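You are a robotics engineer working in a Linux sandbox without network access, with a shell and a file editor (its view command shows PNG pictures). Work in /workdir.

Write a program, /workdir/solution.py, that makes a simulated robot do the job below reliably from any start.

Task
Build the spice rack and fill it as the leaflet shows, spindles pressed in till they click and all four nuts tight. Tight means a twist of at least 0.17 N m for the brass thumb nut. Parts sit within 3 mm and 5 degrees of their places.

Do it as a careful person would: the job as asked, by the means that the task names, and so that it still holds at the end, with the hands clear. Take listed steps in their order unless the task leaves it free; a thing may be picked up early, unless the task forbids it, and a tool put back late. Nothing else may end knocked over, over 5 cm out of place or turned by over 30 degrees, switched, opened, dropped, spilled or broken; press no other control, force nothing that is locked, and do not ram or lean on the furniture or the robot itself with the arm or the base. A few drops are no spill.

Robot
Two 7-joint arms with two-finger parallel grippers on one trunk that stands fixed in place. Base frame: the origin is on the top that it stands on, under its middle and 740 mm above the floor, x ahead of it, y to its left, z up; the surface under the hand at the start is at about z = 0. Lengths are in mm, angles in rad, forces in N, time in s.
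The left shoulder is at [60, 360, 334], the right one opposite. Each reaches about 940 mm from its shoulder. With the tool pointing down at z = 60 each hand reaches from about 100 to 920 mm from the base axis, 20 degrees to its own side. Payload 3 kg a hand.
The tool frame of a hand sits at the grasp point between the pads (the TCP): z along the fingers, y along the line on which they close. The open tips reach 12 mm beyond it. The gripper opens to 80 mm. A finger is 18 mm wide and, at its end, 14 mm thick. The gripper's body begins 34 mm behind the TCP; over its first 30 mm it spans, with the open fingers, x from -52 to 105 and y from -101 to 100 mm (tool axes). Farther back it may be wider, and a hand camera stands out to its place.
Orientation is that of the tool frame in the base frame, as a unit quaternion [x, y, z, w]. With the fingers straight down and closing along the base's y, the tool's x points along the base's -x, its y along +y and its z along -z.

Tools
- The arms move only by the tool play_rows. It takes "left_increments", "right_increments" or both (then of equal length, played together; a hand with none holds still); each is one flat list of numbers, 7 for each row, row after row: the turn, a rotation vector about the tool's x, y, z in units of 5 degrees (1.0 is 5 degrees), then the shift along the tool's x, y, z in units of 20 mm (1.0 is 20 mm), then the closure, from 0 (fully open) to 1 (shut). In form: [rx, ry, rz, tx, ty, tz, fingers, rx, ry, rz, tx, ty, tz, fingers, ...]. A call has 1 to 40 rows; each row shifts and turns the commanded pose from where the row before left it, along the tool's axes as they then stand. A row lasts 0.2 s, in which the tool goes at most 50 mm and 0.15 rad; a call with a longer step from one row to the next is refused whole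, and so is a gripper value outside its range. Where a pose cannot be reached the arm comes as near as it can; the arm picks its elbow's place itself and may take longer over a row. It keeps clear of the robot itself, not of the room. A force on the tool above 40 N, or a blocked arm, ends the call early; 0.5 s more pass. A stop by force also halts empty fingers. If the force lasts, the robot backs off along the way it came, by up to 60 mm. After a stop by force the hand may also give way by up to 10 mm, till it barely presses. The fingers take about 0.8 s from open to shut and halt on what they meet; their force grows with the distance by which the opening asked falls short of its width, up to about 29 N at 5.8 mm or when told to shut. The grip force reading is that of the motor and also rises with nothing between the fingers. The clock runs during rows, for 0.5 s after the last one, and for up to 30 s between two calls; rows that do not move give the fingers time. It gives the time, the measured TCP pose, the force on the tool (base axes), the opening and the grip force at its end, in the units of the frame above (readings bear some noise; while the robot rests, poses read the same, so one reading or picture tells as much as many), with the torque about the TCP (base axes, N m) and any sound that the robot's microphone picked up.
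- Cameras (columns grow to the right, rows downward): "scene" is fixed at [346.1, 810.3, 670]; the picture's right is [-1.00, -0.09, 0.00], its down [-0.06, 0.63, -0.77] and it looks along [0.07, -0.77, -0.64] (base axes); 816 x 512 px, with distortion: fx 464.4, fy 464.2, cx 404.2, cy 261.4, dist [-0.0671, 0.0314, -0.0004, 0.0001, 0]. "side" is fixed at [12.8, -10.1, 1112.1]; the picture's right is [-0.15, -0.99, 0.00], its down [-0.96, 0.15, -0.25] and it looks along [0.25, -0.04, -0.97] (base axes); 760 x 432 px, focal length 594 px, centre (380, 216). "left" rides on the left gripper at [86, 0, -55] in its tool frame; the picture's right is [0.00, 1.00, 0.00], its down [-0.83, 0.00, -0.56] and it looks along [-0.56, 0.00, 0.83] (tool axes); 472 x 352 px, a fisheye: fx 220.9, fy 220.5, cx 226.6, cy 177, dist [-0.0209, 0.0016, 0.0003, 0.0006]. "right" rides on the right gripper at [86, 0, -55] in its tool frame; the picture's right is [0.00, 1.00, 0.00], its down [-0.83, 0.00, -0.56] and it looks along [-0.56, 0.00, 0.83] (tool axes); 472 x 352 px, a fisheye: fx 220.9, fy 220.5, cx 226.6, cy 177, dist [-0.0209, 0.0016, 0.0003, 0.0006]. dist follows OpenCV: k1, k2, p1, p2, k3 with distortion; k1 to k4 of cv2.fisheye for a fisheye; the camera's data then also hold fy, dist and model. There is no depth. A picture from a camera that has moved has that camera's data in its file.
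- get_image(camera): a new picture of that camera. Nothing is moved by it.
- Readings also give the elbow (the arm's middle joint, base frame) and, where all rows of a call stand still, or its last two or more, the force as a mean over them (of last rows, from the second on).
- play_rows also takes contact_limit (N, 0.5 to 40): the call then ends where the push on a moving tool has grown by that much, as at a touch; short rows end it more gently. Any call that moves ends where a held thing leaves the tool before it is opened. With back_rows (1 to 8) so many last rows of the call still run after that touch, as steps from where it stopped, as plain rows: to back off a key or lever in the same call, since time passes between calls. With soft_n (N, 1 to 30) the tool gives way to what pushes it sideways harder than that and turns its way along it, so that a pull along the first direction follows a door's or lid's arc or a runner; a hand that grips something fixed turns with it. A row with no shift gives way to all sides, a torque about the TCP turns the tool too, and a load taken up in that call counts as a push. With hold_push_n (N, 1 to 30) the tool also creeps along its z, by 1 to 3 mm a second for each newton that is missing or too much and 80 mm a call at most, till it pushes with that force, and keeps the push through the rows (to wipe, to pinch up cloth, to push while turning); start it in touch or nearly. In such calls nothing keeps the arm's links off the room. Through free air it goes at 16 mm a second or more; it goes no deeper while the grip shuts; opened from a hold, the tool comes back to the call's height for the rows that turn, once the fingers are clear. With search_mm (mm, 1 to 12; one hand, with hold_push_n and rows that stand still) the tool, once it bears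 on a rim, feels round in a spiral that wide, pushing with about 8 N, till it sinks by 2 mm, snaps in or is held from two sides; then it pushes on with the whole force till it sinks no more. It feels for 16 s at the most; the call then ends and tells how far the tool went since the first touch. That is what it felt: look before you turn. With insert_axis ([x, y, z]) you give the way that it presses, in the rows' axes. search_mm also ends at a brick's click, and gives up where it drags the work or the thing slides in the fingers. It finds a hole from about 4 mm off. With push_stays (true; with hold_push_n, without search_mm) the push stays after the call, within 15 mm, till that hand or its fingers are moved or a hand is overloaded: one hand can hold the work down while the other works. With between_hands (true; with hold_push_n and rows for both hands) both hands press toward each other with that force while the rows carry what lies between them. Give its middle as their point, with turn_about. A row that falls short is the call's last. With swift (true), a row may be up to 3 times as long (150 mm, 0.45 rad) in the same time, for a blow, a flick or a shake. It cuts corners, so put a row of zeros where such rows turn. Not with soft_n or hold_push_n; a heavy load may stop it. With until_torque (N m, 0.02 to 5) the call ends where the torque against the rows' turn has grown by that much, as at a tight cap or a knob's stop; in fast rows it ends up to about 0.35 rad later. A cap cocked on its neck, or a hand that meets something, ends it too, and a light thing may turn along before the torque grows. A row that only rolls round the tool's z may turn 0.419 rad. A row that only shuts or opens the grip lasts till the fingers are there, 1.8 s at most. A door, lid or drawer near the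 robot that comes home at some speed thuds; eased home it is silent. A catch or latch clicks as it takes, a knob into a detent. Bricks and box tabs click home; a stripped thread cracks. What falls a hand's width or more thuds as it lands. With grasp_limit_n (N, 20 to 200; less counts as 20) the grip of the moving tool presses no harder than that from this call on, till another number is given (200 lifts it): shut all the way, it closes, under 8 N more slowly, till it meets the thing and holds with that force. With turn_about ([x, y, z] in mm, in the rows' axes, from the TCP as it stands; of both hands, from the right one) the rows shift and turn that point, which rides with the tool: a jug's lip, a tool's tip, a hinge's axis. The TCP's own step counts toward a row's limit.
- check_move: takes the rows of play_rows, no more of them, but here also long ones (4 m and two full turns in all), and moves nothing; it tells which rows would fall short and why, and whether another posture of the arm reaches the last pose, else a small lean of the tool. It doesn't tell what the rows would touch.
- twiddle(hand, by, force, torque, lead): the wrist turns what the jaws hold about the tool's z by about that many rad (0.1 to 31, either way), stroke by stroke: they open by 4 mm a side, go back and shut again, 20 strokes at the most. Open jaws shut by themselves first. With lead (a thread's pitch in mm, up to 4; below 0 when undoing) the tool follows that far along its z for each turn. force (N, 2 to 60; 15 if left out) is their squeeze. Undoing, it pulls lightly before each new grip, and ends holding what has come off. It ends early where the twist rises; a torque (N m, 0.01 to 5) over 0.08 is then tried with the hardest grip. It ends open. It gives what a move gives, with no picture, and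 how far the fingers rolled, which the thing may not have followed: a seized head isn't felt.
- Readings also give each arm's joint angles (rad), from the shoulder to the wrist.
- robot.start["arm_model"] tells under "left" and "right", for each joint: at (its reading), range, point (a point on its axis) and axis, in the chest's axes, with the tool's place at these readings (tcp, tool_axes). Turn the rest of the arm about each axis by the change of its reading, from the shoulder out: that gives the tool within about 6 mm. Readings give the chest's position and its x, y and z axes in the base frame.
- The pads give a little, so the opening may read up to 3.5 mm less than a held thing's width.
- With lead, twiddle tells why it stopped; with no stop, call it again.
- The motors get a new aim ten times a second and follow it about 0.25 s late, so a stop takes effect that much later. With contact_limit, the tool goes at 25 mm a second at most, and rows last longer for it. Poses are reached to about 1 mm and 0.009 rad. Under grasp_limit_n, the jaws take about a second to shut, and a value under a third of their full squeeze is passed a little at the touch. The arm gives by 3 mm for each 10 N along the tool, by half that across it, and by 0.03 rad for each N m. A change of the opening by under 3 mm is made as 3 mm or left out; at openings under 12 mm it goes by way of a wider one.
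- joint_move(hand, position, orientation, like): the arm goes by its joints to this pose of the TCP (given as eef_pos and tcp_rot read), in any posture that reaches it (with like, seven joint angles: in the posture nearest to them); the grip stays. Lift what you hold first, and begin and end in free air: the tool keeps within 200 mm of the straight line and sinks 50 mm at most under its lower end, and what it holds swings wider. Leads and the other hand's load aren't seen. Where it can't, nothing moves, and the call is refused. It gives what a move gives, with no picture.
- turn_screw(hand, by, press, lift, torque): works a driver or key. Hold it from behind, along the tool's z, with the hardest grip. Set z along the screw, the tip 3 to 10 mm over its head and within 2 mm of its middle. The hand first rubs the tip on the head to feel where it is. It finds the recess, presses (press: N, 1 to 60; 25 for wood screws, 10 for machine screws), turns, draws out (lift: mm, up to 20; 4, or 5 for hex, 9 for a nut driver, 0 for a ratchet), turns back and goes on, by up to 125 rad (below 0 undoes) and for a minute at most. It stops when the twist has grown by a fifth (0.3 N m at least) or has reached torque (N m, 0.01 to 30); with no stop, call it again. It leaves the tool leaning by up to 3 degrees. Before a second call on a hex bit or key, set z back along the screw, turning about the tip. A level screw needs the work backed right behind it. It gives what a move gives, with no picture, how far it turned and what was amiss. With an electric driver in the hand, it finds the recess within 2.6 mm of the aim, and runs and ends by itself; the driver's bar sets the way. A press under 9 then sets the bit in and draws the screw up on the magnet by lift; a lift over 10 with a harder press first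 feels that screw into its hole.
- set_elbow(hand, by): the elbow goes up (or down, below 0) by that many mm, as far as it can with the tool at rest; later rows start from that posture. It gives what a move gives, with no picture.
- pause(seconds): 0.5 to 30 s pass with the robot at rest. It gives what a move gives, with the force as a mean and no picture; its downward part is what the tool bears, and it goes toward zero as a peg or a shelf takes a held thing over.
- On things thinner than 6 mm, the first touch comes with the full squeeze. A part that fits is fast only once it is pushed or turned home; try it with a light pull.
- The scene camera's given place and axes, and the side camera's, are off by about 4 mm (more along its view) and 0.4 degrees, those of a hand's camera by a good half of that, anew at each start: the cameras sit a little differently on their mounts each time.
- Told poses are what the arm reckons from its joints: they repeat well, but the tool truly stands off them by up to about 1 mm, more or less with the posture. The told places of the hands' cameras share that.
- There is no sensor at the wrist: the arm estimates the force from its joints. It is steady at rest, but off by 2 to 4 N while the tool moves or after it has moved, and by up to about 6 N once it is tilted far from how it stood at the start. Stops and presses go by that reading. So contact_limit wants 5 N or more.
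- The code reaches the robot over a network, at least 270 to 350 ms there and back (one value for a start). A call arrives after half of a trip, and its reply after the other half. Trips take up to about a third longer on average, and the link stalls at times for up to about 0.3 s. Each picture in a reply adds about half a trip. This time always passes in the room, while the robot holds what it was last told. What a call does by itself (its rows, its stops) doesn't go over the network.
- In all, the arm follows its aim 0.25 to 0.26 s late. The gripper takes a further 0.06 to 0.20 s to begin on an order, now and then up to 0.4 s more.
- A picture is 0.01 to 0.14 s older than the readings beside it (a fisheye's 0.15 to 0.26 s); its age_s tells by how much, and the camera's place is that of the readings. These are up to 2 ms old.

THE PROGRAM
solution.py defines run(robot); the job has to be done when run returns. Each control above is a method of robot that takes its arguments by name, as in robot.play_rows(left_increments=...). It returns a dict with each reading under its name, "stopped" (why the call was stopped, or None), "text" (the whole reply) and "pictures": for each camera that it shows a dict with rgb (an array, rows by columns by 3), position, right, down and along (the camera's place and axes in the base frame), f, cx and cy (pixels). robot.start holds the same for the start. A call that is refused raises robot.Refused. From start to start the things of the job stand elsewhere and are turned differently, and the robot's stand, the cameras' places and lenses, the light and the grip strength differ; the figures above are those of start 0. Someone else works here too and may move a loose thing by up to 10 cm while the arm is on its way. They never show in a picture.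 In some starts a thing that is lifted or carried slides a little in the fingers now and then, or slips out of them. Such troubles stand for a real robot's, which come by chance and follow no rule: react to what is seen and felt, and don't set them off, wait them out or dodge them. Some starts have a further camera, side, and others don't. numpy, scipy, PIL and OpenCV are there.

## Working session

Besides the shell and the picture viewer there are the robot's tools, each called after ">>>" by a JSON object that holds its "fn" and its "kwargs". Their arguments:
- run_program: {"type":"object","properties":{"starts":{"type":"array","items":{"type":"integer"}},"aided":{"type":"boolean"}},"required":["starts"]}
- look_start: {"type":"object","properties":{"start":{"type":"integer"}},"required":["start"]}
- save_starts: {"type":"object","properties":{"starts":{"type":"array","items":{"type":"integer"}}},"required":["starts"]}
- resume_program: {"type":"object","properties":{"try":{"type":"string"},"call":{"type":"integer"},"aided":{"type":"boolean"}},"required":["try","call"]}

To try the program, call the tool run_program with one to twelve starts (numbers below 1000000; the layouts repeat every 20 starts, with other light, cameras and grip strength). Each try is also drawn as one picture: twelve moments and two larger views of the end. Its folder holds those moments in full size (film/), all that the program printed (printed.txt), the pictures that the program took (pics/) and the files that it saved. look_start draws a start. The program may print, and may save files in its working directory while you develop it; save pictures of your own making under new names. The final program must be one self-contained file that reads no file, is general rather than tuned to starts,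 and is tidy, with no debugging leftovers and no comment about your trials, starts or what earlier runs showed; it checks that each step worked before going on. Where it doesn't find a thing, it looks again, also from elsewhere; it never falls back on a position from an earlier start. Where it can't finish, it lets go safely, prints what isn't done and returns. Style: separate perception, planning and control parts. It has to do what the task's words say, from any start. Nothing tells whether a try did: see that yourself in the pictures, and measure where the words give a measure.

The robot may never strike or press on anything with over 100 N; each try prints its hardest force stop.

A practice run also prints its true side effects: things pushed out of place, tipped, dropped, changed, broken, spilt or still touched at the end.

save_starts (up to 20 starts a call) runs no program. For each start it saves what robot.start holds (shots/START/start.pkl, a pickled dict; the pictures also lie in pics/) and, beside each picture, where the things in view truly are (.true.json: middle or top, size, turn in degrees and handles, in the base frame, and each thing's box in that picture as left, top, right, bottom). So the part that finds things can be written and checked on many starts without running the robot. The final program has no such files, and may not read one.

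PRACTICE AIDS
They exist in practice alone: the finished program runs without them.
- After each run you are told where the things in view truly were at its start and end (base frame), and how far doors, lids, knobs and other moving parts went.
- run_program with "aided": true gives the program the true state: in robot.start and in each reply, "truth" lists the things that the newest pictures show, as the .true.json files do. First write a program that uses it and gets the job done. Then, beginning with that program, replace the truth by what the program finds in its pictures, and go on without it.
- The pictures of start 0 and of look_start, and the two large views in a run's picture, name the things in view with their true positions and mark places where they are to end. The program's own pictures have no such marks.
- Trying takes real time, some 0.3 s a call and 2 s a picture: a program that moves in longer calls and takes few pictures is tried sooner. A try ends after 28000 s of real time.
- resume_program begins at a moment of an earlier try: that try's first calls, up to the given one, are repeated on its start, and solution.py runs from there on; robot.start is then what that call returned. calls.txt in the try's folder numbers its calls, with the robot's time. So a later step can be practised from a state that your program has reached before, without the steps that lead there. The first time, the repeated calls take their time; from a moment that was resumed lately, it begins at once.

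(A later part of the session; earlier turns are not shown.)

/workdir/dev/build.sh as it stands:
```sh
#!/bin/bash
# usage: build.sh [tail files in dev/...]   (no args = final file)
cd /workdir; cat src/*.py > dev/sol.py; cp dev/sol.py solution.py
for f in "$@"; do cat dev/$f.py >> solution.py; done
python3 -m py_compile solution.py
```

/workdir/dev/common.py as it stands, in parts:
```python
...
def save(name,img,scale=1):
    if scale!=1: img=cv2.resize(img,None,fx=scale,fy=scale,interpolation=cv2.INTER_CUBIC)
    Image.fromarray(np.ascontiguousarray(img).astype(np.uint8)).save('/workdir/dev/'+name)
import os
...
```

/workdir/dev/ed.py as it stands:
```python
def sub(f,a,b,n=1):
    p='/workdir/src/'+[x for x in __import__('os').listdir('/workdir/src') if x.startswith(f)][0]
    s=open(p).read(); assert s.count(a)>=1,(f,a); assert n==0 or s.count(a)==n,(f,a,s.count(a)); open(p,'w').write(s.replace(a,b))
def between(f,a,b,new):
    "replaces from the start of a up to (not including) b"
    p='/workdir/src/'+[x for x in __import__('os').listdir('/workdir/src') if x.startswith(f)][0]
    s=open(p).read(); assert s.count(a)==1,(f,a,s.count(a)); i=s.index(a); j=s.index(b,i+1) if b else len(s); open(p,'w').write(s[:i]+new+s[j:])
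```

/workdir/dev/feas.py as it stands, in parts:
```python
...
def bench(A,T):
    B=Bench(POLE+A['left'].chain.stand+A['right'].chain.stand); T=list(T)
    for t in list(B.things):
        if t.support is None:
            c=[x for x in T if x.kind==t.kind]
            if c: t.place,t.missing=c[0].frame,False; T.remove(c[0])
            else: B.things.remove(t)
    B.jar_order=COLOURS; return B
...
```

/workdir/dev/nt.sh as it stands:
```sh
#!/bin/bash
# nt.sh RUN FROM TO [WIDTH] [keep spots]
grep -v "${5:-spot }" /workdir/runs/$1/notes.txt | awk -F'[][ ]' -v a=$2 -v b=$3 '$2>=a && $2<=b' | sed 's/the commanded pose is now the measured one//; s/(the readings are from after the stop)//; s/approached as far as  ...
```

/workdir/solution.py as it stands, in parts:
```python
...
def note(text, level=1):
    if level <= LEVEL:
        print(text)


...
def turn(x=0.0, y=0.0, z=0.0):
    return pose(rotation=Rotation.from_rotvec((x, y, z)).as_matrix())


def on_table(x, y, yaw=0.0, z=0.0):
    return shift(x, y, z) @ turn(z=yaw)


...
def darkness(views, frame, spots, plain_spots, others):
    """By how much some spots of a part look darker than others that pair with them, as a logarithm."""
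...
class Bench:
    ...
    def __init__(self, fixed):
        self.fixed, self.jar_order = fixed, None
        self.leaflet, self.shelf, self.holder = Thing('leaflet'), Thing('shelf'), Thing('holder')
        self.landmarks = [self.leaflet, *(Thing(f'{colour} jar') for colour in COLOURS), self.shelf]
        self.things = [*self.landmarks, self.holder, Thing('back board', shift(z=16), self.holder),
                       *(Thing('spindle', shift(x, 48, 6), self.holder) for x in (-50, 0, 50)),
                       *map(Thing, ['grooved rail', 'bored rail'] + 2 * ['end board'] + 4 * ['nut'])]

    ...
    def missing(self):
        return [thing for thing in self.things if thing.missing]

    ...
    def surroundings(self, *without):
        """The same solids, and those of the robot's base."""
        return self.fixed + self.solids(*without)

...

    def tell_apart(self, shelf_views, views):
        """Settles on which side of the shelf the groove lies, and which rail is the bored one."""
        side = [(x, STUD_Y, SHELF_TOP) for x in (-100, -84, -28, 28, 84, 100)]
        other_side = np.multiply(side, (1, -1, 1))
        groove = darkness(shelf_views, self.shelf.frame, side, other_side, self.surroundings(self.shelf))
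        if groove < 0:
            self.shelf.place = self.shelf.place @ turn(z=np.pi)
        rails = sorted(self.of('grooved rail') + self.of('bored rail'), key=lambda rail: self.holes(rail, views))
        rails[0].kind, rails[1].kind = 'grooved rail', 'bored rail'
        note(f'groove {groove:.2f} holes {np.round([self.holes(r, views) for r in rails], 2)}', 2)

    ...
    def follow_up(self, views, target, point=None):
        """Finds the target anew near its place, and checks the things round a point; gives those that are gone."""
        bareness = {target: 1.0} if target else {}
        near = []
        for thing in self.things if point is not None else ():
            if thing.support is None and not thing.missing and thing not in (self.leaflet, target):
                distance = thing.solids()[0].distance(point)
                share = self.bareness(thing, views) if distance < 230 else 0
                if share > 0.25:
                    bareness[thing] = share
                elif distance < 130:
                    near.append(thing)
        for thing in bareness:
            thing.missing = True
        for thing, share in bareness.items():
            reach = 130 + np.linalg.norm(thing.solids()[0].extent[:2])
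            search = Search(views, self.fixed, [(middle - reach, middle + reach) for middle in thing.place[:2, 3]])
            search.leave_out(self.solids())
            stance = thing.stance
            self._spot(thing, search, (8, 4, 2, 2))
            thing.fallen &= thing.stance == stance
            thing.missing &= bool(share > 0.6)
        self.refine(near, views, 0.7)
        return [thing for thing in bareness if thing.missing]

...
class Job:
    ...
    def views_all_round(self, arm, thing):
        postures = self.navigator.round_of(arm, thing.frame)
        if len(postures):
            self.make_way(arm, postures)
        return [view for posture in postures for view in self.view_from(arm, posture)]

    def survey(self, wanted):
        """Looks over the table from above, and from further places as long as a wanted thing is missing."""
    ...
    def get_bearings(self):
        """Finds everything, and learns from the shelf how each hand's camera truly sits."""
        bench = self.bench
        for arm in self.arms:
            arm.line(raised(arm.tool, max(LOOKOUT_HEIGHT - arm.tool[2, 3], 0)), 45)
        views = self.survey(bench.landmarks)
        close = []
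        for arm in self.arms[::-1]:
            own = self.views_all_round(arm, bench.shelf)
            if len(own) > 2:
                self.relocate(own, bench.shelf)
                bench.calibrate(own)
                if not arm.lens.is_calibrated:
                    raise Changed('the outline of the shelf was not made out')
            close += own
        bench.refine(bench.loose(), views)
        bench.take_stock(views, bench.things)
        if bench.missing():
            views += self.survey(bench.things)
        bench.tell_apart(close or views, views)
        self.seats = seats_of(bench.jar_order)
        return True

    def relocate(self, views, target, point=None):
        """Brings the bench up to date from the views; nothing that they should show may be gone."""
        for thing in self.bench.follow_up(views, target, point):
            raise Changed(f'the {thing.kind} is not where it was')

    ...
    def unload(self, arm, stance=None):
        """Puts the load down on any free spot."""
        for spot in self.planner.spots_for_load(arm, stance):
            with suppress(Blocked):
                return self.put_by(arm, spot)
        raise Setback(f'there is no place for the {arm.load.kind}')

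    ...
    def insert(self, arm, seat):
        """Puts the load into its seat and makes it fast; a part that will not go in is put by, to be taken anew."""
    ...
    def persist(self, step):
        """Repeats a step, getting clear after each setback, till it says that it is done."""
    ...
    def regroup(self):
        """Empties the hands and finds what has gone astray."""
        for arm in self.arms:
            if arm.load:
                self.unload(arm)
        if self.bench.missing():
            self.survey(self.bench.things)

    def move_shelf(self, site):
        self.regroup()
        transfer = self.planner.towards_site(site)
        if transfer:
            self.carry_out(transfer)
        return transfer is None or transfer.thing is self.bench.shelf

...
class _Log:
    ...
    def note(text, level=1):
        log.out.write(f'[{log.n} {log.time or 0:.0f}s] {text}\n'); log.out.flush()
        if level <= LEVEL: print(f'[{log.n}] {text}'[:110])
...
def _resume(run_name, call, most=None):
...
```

```bash
cd /workdir; cat > /tmp/e1.py <<'EOF'
import sys; sys.path.insert(0,'/workdir/dev')
from ed import *
sub('c2', "        self.fixed, self.jar_order = fixed, None\n", "        self.fixed, self.jar_order, self.is_groove_found = fixed, None, False\n")
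sub('c2', '''    def tell_apart(self, shelf_views, views):
        """Settles on which side of the shelf the groove lies, and which rail is the bored one."""
''', '''    def find_groove(self, views):
        """Settles on which side of the empty shelf the groove lies."""
''')
sub('c2', '''darkness(shelf_views, self.shelf.frame, side, other_side, self.surroundings(self.shelf))
        if groove < 0:
            self.shelf.place = self.shelf.place @ turn(z=np.pi)
''', '''darkness(views, self.shelf.frame, side, other_side, self.surroundings(self.shelf))
        note(f'groove {groove:.2f}', 2)
        if groove < 0:
            self.shelf.place = self.shelf.place @ turn(z=np.pi)
        self.is_groove_found = True

    def tell_rails_apart(self, views):
''')
sub('c2', "note(f'groove {groove:.2f} holes {", "note(f'holes {")
sub('c2', '''            thing.missing = True
        self.things.append(thing)
''', '''            thing.missing = True
        self.is_groove_found &= thing is not self.shelf
        self.things.append(thing)
''')
sub('h', "        bench.tell_apart(close or views, views)\n", "        bench.find_groove(close or views)\n        bench.tell_rails_apart(views)\n")
sub('h', '''        """Empties the hands and finds what has gone astray."""
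        for arm in self.arms:
            if arm.load:
                self.unload(arm)
        if self.bench.missing():
            self.survey(self.bench.things)
''', '''        """Empties the hands, finds what has gone astray, and sees which way round a shelf lies that has slipped."""
        for arm in self.arms:
            if arm.load:
                self.unload(arm)
        if self.bench.missing():
            self.survey(self.bench.things)
        for arm in self.arms:
            views = [] if self.bench.is_groove_found else self.views_all_round(arm, self.bench.shelf)
            if views:
                self.relocate(views, self.bench.shelf)
                self.bench.find_groove(views)
''')
EOF
python3 /tmp/e1.py; grep -n "tell_apart" -r src dev/*.py | head; grep -n "def round_of" -A22 src/f_grasps.py
dev/build.sh devlog resume; cat >> solution.py <<'EOF'
def FIXUP(job):
    job.persist(lambda: job.move_shelf(on_table(340, -140, np.radians(91))))
_resume('053_start225', 84, 2)
EOF
python3 -c "import ast;ast.parse(open('solution.py').read())"
```

```text
dev/s2.py:16:  del SC[:]; B.take_stock(V,B.things); print(run,[t.kind for t in B.missing()],'%.0fs'%(time.time()-t0),[x.split()[2] for x in SC if "nut" in x][-3:]); B.tell_apart(V0,V); out=[]
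dev/sol.py:926:    def tell_apart(self, shelf_views, views):
dev/sol.py:2326:        bench.tell_apart(close or views, views)
626:    def round_of(self, arm, frame):
627-        """Four postures above a thing that differ only by the wrist's turn."""
628-        space, hand, chain = self.space(arm), arm.hand(), arm.chain
629-        space.other = None
630-        heading = np.arctan2(*(frame[:2, 3] - chain.shoulder[:2])[::-1])
631-        choices = np.array(list(itertools.product((0, 70, -70), (0, 70, -70), (0, 0.3, -0.3, 0.55))))
632-        tools = [[on_table(*frame[:2, 3], heading, 160 + 60 * abs(tilt)) @ shift(x, y) @ DOWN @ turn(y=tilt)]
633-                 for x, y, tilt in choices]
634-        postures, strains = space.reach(tools, hand)
635-        rounds = np.repeat(postures, 4, 1)
636-        rounds[..., 6] = (chain.low[6] + chain.high[6]) / 2 + np.array([-2.2, -0.75, 0.75, 2.2])
637-        costs = (strains + self._ease(space, rounds.reshape(-1, 7), hand).reshape(-1, 4).max(1)
638-                 + np.abs(choices) @ (0.01, 0.01, 2))
639-        return rounds[costs.argmin()] if np.isfinite(costs.min()) else []
640-
641-    def side_view(self, arm, posture, target):
642-        """A posture near the given one from which the camera sees a point from another side, or None."""
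643-        space, chain = self.space(arm), arm.chain
644-        choices = np.array(list(itertools.product((1.57, -1.57, 1.05, -1.05, 2.1, -2.1), (0, 60))))
645-        tools = np.array([raised(chain.forward(posture)[0], height) @ turn(z=angle) for angle, height in choices])
646-        seeds = posture + np.outer(choices[:, 0], np.eye(7)[6]) * chain.roll_sense
647-        postures, reached = chain.solve(tools, np.clip(seeds, chain.low, chain.high))
648-        eyes = (tools @ arm.lens.seat)[:, :3, 3]
```

>>> {"fn": "resume_program", "kwargs": {"try": "053_start225", "call": 84, "aided": false}}

```text
start 225: the program ran to its end; ended at 342 s after 88 calls; force stops 0; side effects: none; picture: runs/055_start225/film.png
truly, at the start (base frame, mm): rack shelf board middle [304.0, -175.0, 45.0], turned 91.0 degrees; end board middle [219.0, 65.0, 25.0], turned -4.0 degrees; end board middle [211.0, -658.0, 25.0], turned 65.0 degrees; bored rail middle [169.0, 200.0, 5.0], turned 2.0 degrees; grooved rail middle [463.0, 222.0, 5.0], turned -10.0 degrees; back board middle [365.0, -500.0, 46.0], turned 16.0 degrees; paprika jar middle [435.0, -293.0, 46.0], turned 48.0 degrees; turmeric jar middle [454.0, 82.0, 46.0], turned -27.0 degrees; oregano jar middle [196.0, -395.0, 46.0], turned -108.0 degrees; pepper jar middle [483.0, -92.0, 46.0], turned 116.0 degrees; gallery spindle middle [304.0, -467.0, 40.0], turned -74.0 degrees; gallery spindle middle [352.0, -454.0, 40.0], turned -74.0 degrees; gallery spindle middle [400.0, -440.0, 40.0], turned -74.0 degrees; brass thumb nut middle [326.0, 96.0, 9.0], turned 74.0 degrees; brass thumb nut middle [368.0, 42.0, 9.0], turned 121.0 degrees; brass thumb nut middle [64.0, 112.0, 9.0], turned 78.0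 degrees
truly, at the end (base frame, mm): rack shelf board middle [340.0, -137.0, 45.0], turned 91.0 degrees; end board middle [219.0, 65.0, 25.0], turned -4.0 degrees; end board middle [211.0, -658.0, 25.0], turned 65.0 degrees; bored rail middle [169.0, 200.0, 5.0], turned 2.0 degrees; grooved rail middle [463.0, 222.0, 5.0], turned -10.0 degrees; back board middle [303.0, -138.0, 42.0], turned 91.0 degrees; paprika jar middle [435.0, -293.0, 46.0], turned 48.0 degrees; turmeric jar middle [454.0, 82.0, 46.0], turned -27.0 degrees; oregano jar middle [196.0, -395.0, 46.0], turned -108.0 degrees; pepper jar middle [485.0, -91.0, 46.0], turned 115.0 degrees; gallery spindle middle [304.0, -467.0, 40.0], turned -74.0 degrees; gallery spindle middle [352.0, -453.0, 40.0], turned -74.0 degrees; gallery spindle middle [379.0, -192.0, 42.0], turned -56.0 degrees; brass thumb nut middle [326.0, 96.0, 9.0], turned 74.0 degrees; brass thumb nut middle [368.0, 42.0, 9.0], turned 121.0 degrees; brass thumb nut middle [64.0, 112.0, 9.0], turned 78.0 degrees
Not done: spindle, spindle, end board, end board, grooved rail, bored rail, nut, nut, nut, nut, red jar, yellow jar, green jar, black jar
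calls 88 sim 342 real 97 cpu 13
```

```bash
cd /workdir; dev/nt.sh 055_start225 0 200 | tail -30; python3 dev/final.py; diff solution.py bak/final_052.py
```

```text
[12 196s] groove -0.47
[12 196s] shelf by left cost 0.0 stance 0 tilt 0.0>0.0 x 0 to [ 340. -140.]
[21 214s] grip 13.1 miss [ 0.3 -0.5 -0. ]
[27 222s] load z -1.7 pitch 0.3 0.11>0.92 n212
[30 231s] down [-0.3 -0. 0.6]
[32 234s] back board by right cost 1.3 stance 0 tilt 0.0>0.0 x 55
[41 251s] board [ 0. -0. 0.1] 1.00
[44 260s] grip 8.7 miss [ 0.3 -0.7 -0.5]
[52 273s] load z -0.7 pitch -0.3 0.08>1.00 n40
[55 281s] down [0.2 0.1 4.1]
[56 283s] pressed [-0.1 0.4 0.2]
[58 286s] spindle by right cost 0.5 stance 0 tilt 0.1>0.1 x 0
[67 305s] grip 12.9 miss [-0.2 -0.7 -0. ]
[75 317s] load z -1.4 pitch -0.3 0.88>0.93 n56
[78 326s] down [1. 0.6 1.2]
[79 328s] play_rows: heard: snap
[79 328s] pushed -5.8
unused def run
undefined set()
2754 lines; over 130: [] ; over 120: 0
801c801
<         self.fixed, self.jar_order, self.is_groove_found = fixed, None, False
---
>         self.fixed, self.jar_order = fixed, None
914,915c914,915
<     def find_groove(self, views):
<         """Settles on which side of the empty shelf the groove lies."""
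---
>     def tell_apart(self, shelf_views, views):
>         """Settles on which side of the shelf the groove lies, and which rail is the bored one."""
918c918
<         groove = darkness(views, self.shelf.frame, side, other_side, self.surroundings(self.shelf))
---
>         groove = darkness(shelf_views, self.shelf.frame, side, other_side, self.surroundings(self.shelf))
921,923d920
<         self.is_groove_found = True
< 
<     def tell_rails_apart(self, views):
1009d1005
<         self.is_groove_found &= thing is not self.shelf
2310,2311c2306
<         bench.find_groove(close or views)
<         bench.tell_rails_apart(views)
---
>         bench.tell_apart(close or views, views)
2330,2333c2325
<         """Lowers the open jaws round a thing, after a look at how it stands; gives the pose that they were to take.
< 
<         A shelf whose pockets the fingertips meet early lies on some part, and is taken as it lies.
<         """
---
>         """Lowers the open jaws round a thing, after a look at how it stands; gives the pose that they were to take."""
2346,2347d2337
<         if touched and thing is self.bench.shelf:
<             tool = raised(tool, min(arm.tool[2, 3] - tool[2, 3], 20))
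2630c2620
<         """Empties the hands, finds what has gone astray, and sees which way round a shelf lies that has slipped."""
---
>         """Empties the hands and finds what has gone astray."""
2636,2640d2625
<         for arm in self.arms:
<             views = [] if self.bench.is_groove_found else self.views_all_round(arm, self.bench.shelf)
<             if views:
<                 self.relocate(views, self.bench.shelf)
<                 self.bench.find_groove(views)
```

View /workdir/runs/055_start225/film.png

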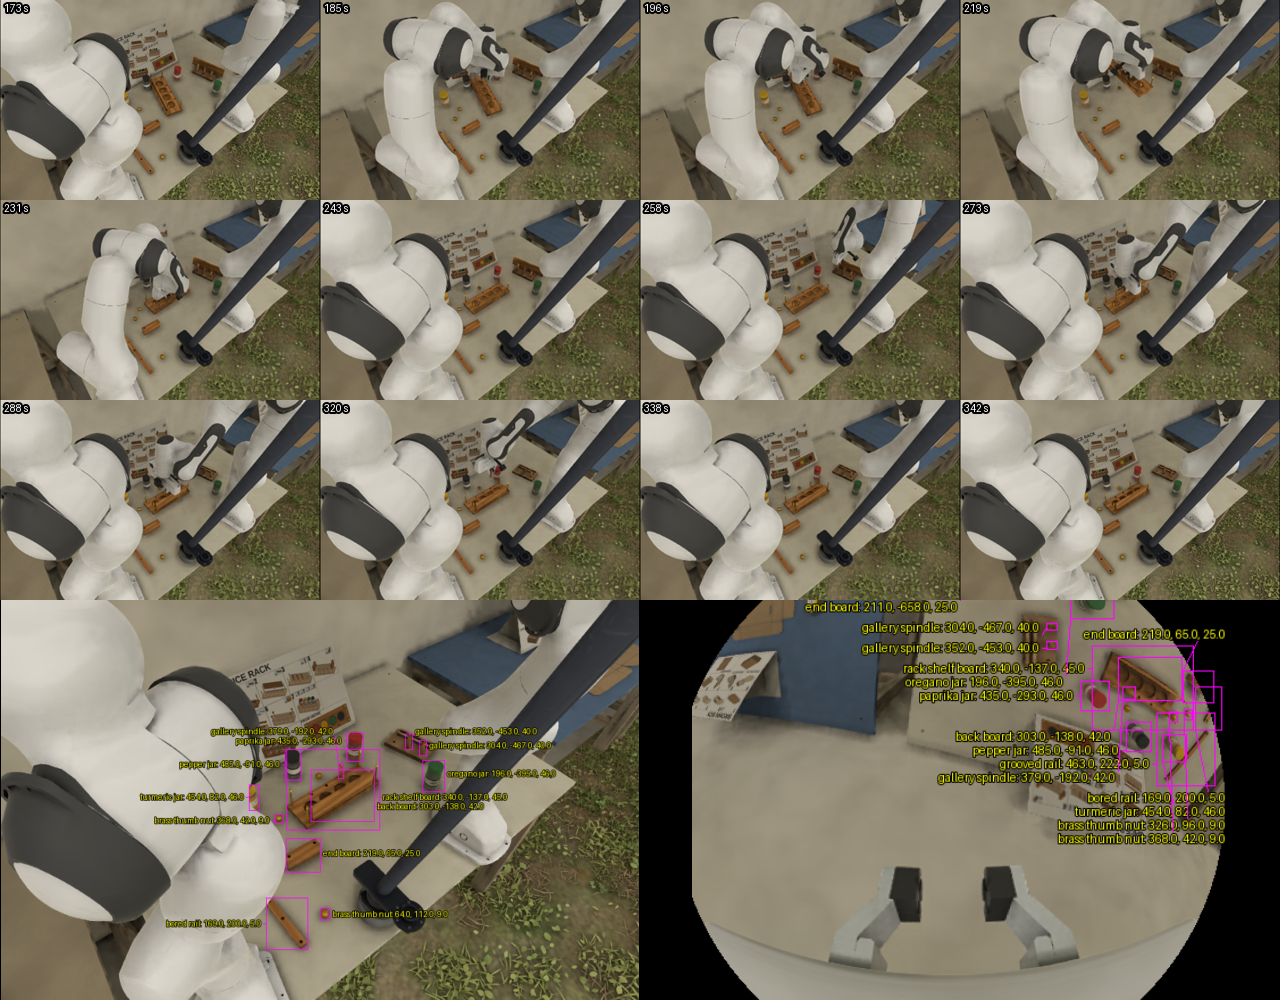

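```bash
cd /workdir; cp -r src bak/src_056; cp solution.py bak/final_056.py; grep -n "note(\|open(\|pickle\|truth" solution.py | head; python3 -c "
import importlib.util,sys
s=importlib.util.spec_from_file_location('s','solution.py'); m=importlib.util.module_from_spec(s); s.loader.exec_module(m); print(m.run)"; sed -n 912,928p solution.py; sed -n 2626,2642p solution.py
```

```text
<function run at 0x7f0c9b40bd80>
                spindle.missing, spindle.fallen = False, True

    def find_groove(self, views):
        """Settles on which side of the empty shelf the groove lies."""
        side = [(x, STUD_Y, SHELF_TOP) for x in (-100, -84, -28, 28, 84, 100)]
        other_side = np.multiply(side, (1, -1, 1))
        groove = darkness(views, self.shelf.frame, side, other_side, self.surroundings(self.shelf))
        if groove < 0:
            self.shelf.place = self.shelf.place @ turn(z=np.pi)
        self.is_groove_found = True

    def tell_rails_apart(self, views):
        rails = sorted(self.of('grooved rail') + self.of('bored rail'), key=lambda rail: self.holes(rail, views))
        rails[0].kind, rails[1].kind = 'grooved rail', 'bored rail'

    def holes(self, rail, views):
        """How plainly a rail shows the three holes of the bored one."""
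                if lowest < CEILING - 15:
                    arm.line(raised(arm.aim, CEILING - lowest), 15)

    def regroup(self):
        """Empties the hands, finds what has gone astray, and sees which way round a shelf lies that has slipped."""
        for arm in self.arms:
            if arm.load:
                self.unload(arm)
        if self.bench.missing():
            self.survey(self.bench.things)
        for arm in self.arms:
            views = [] if self.bench.is_groove_found else self.views_all_round(arm, self.bench.shelf)
            if views:
                self.relocate(views, self.bench.shelf)
                self.bench.find_groove(views)

    def move_shelf(self, site):
```

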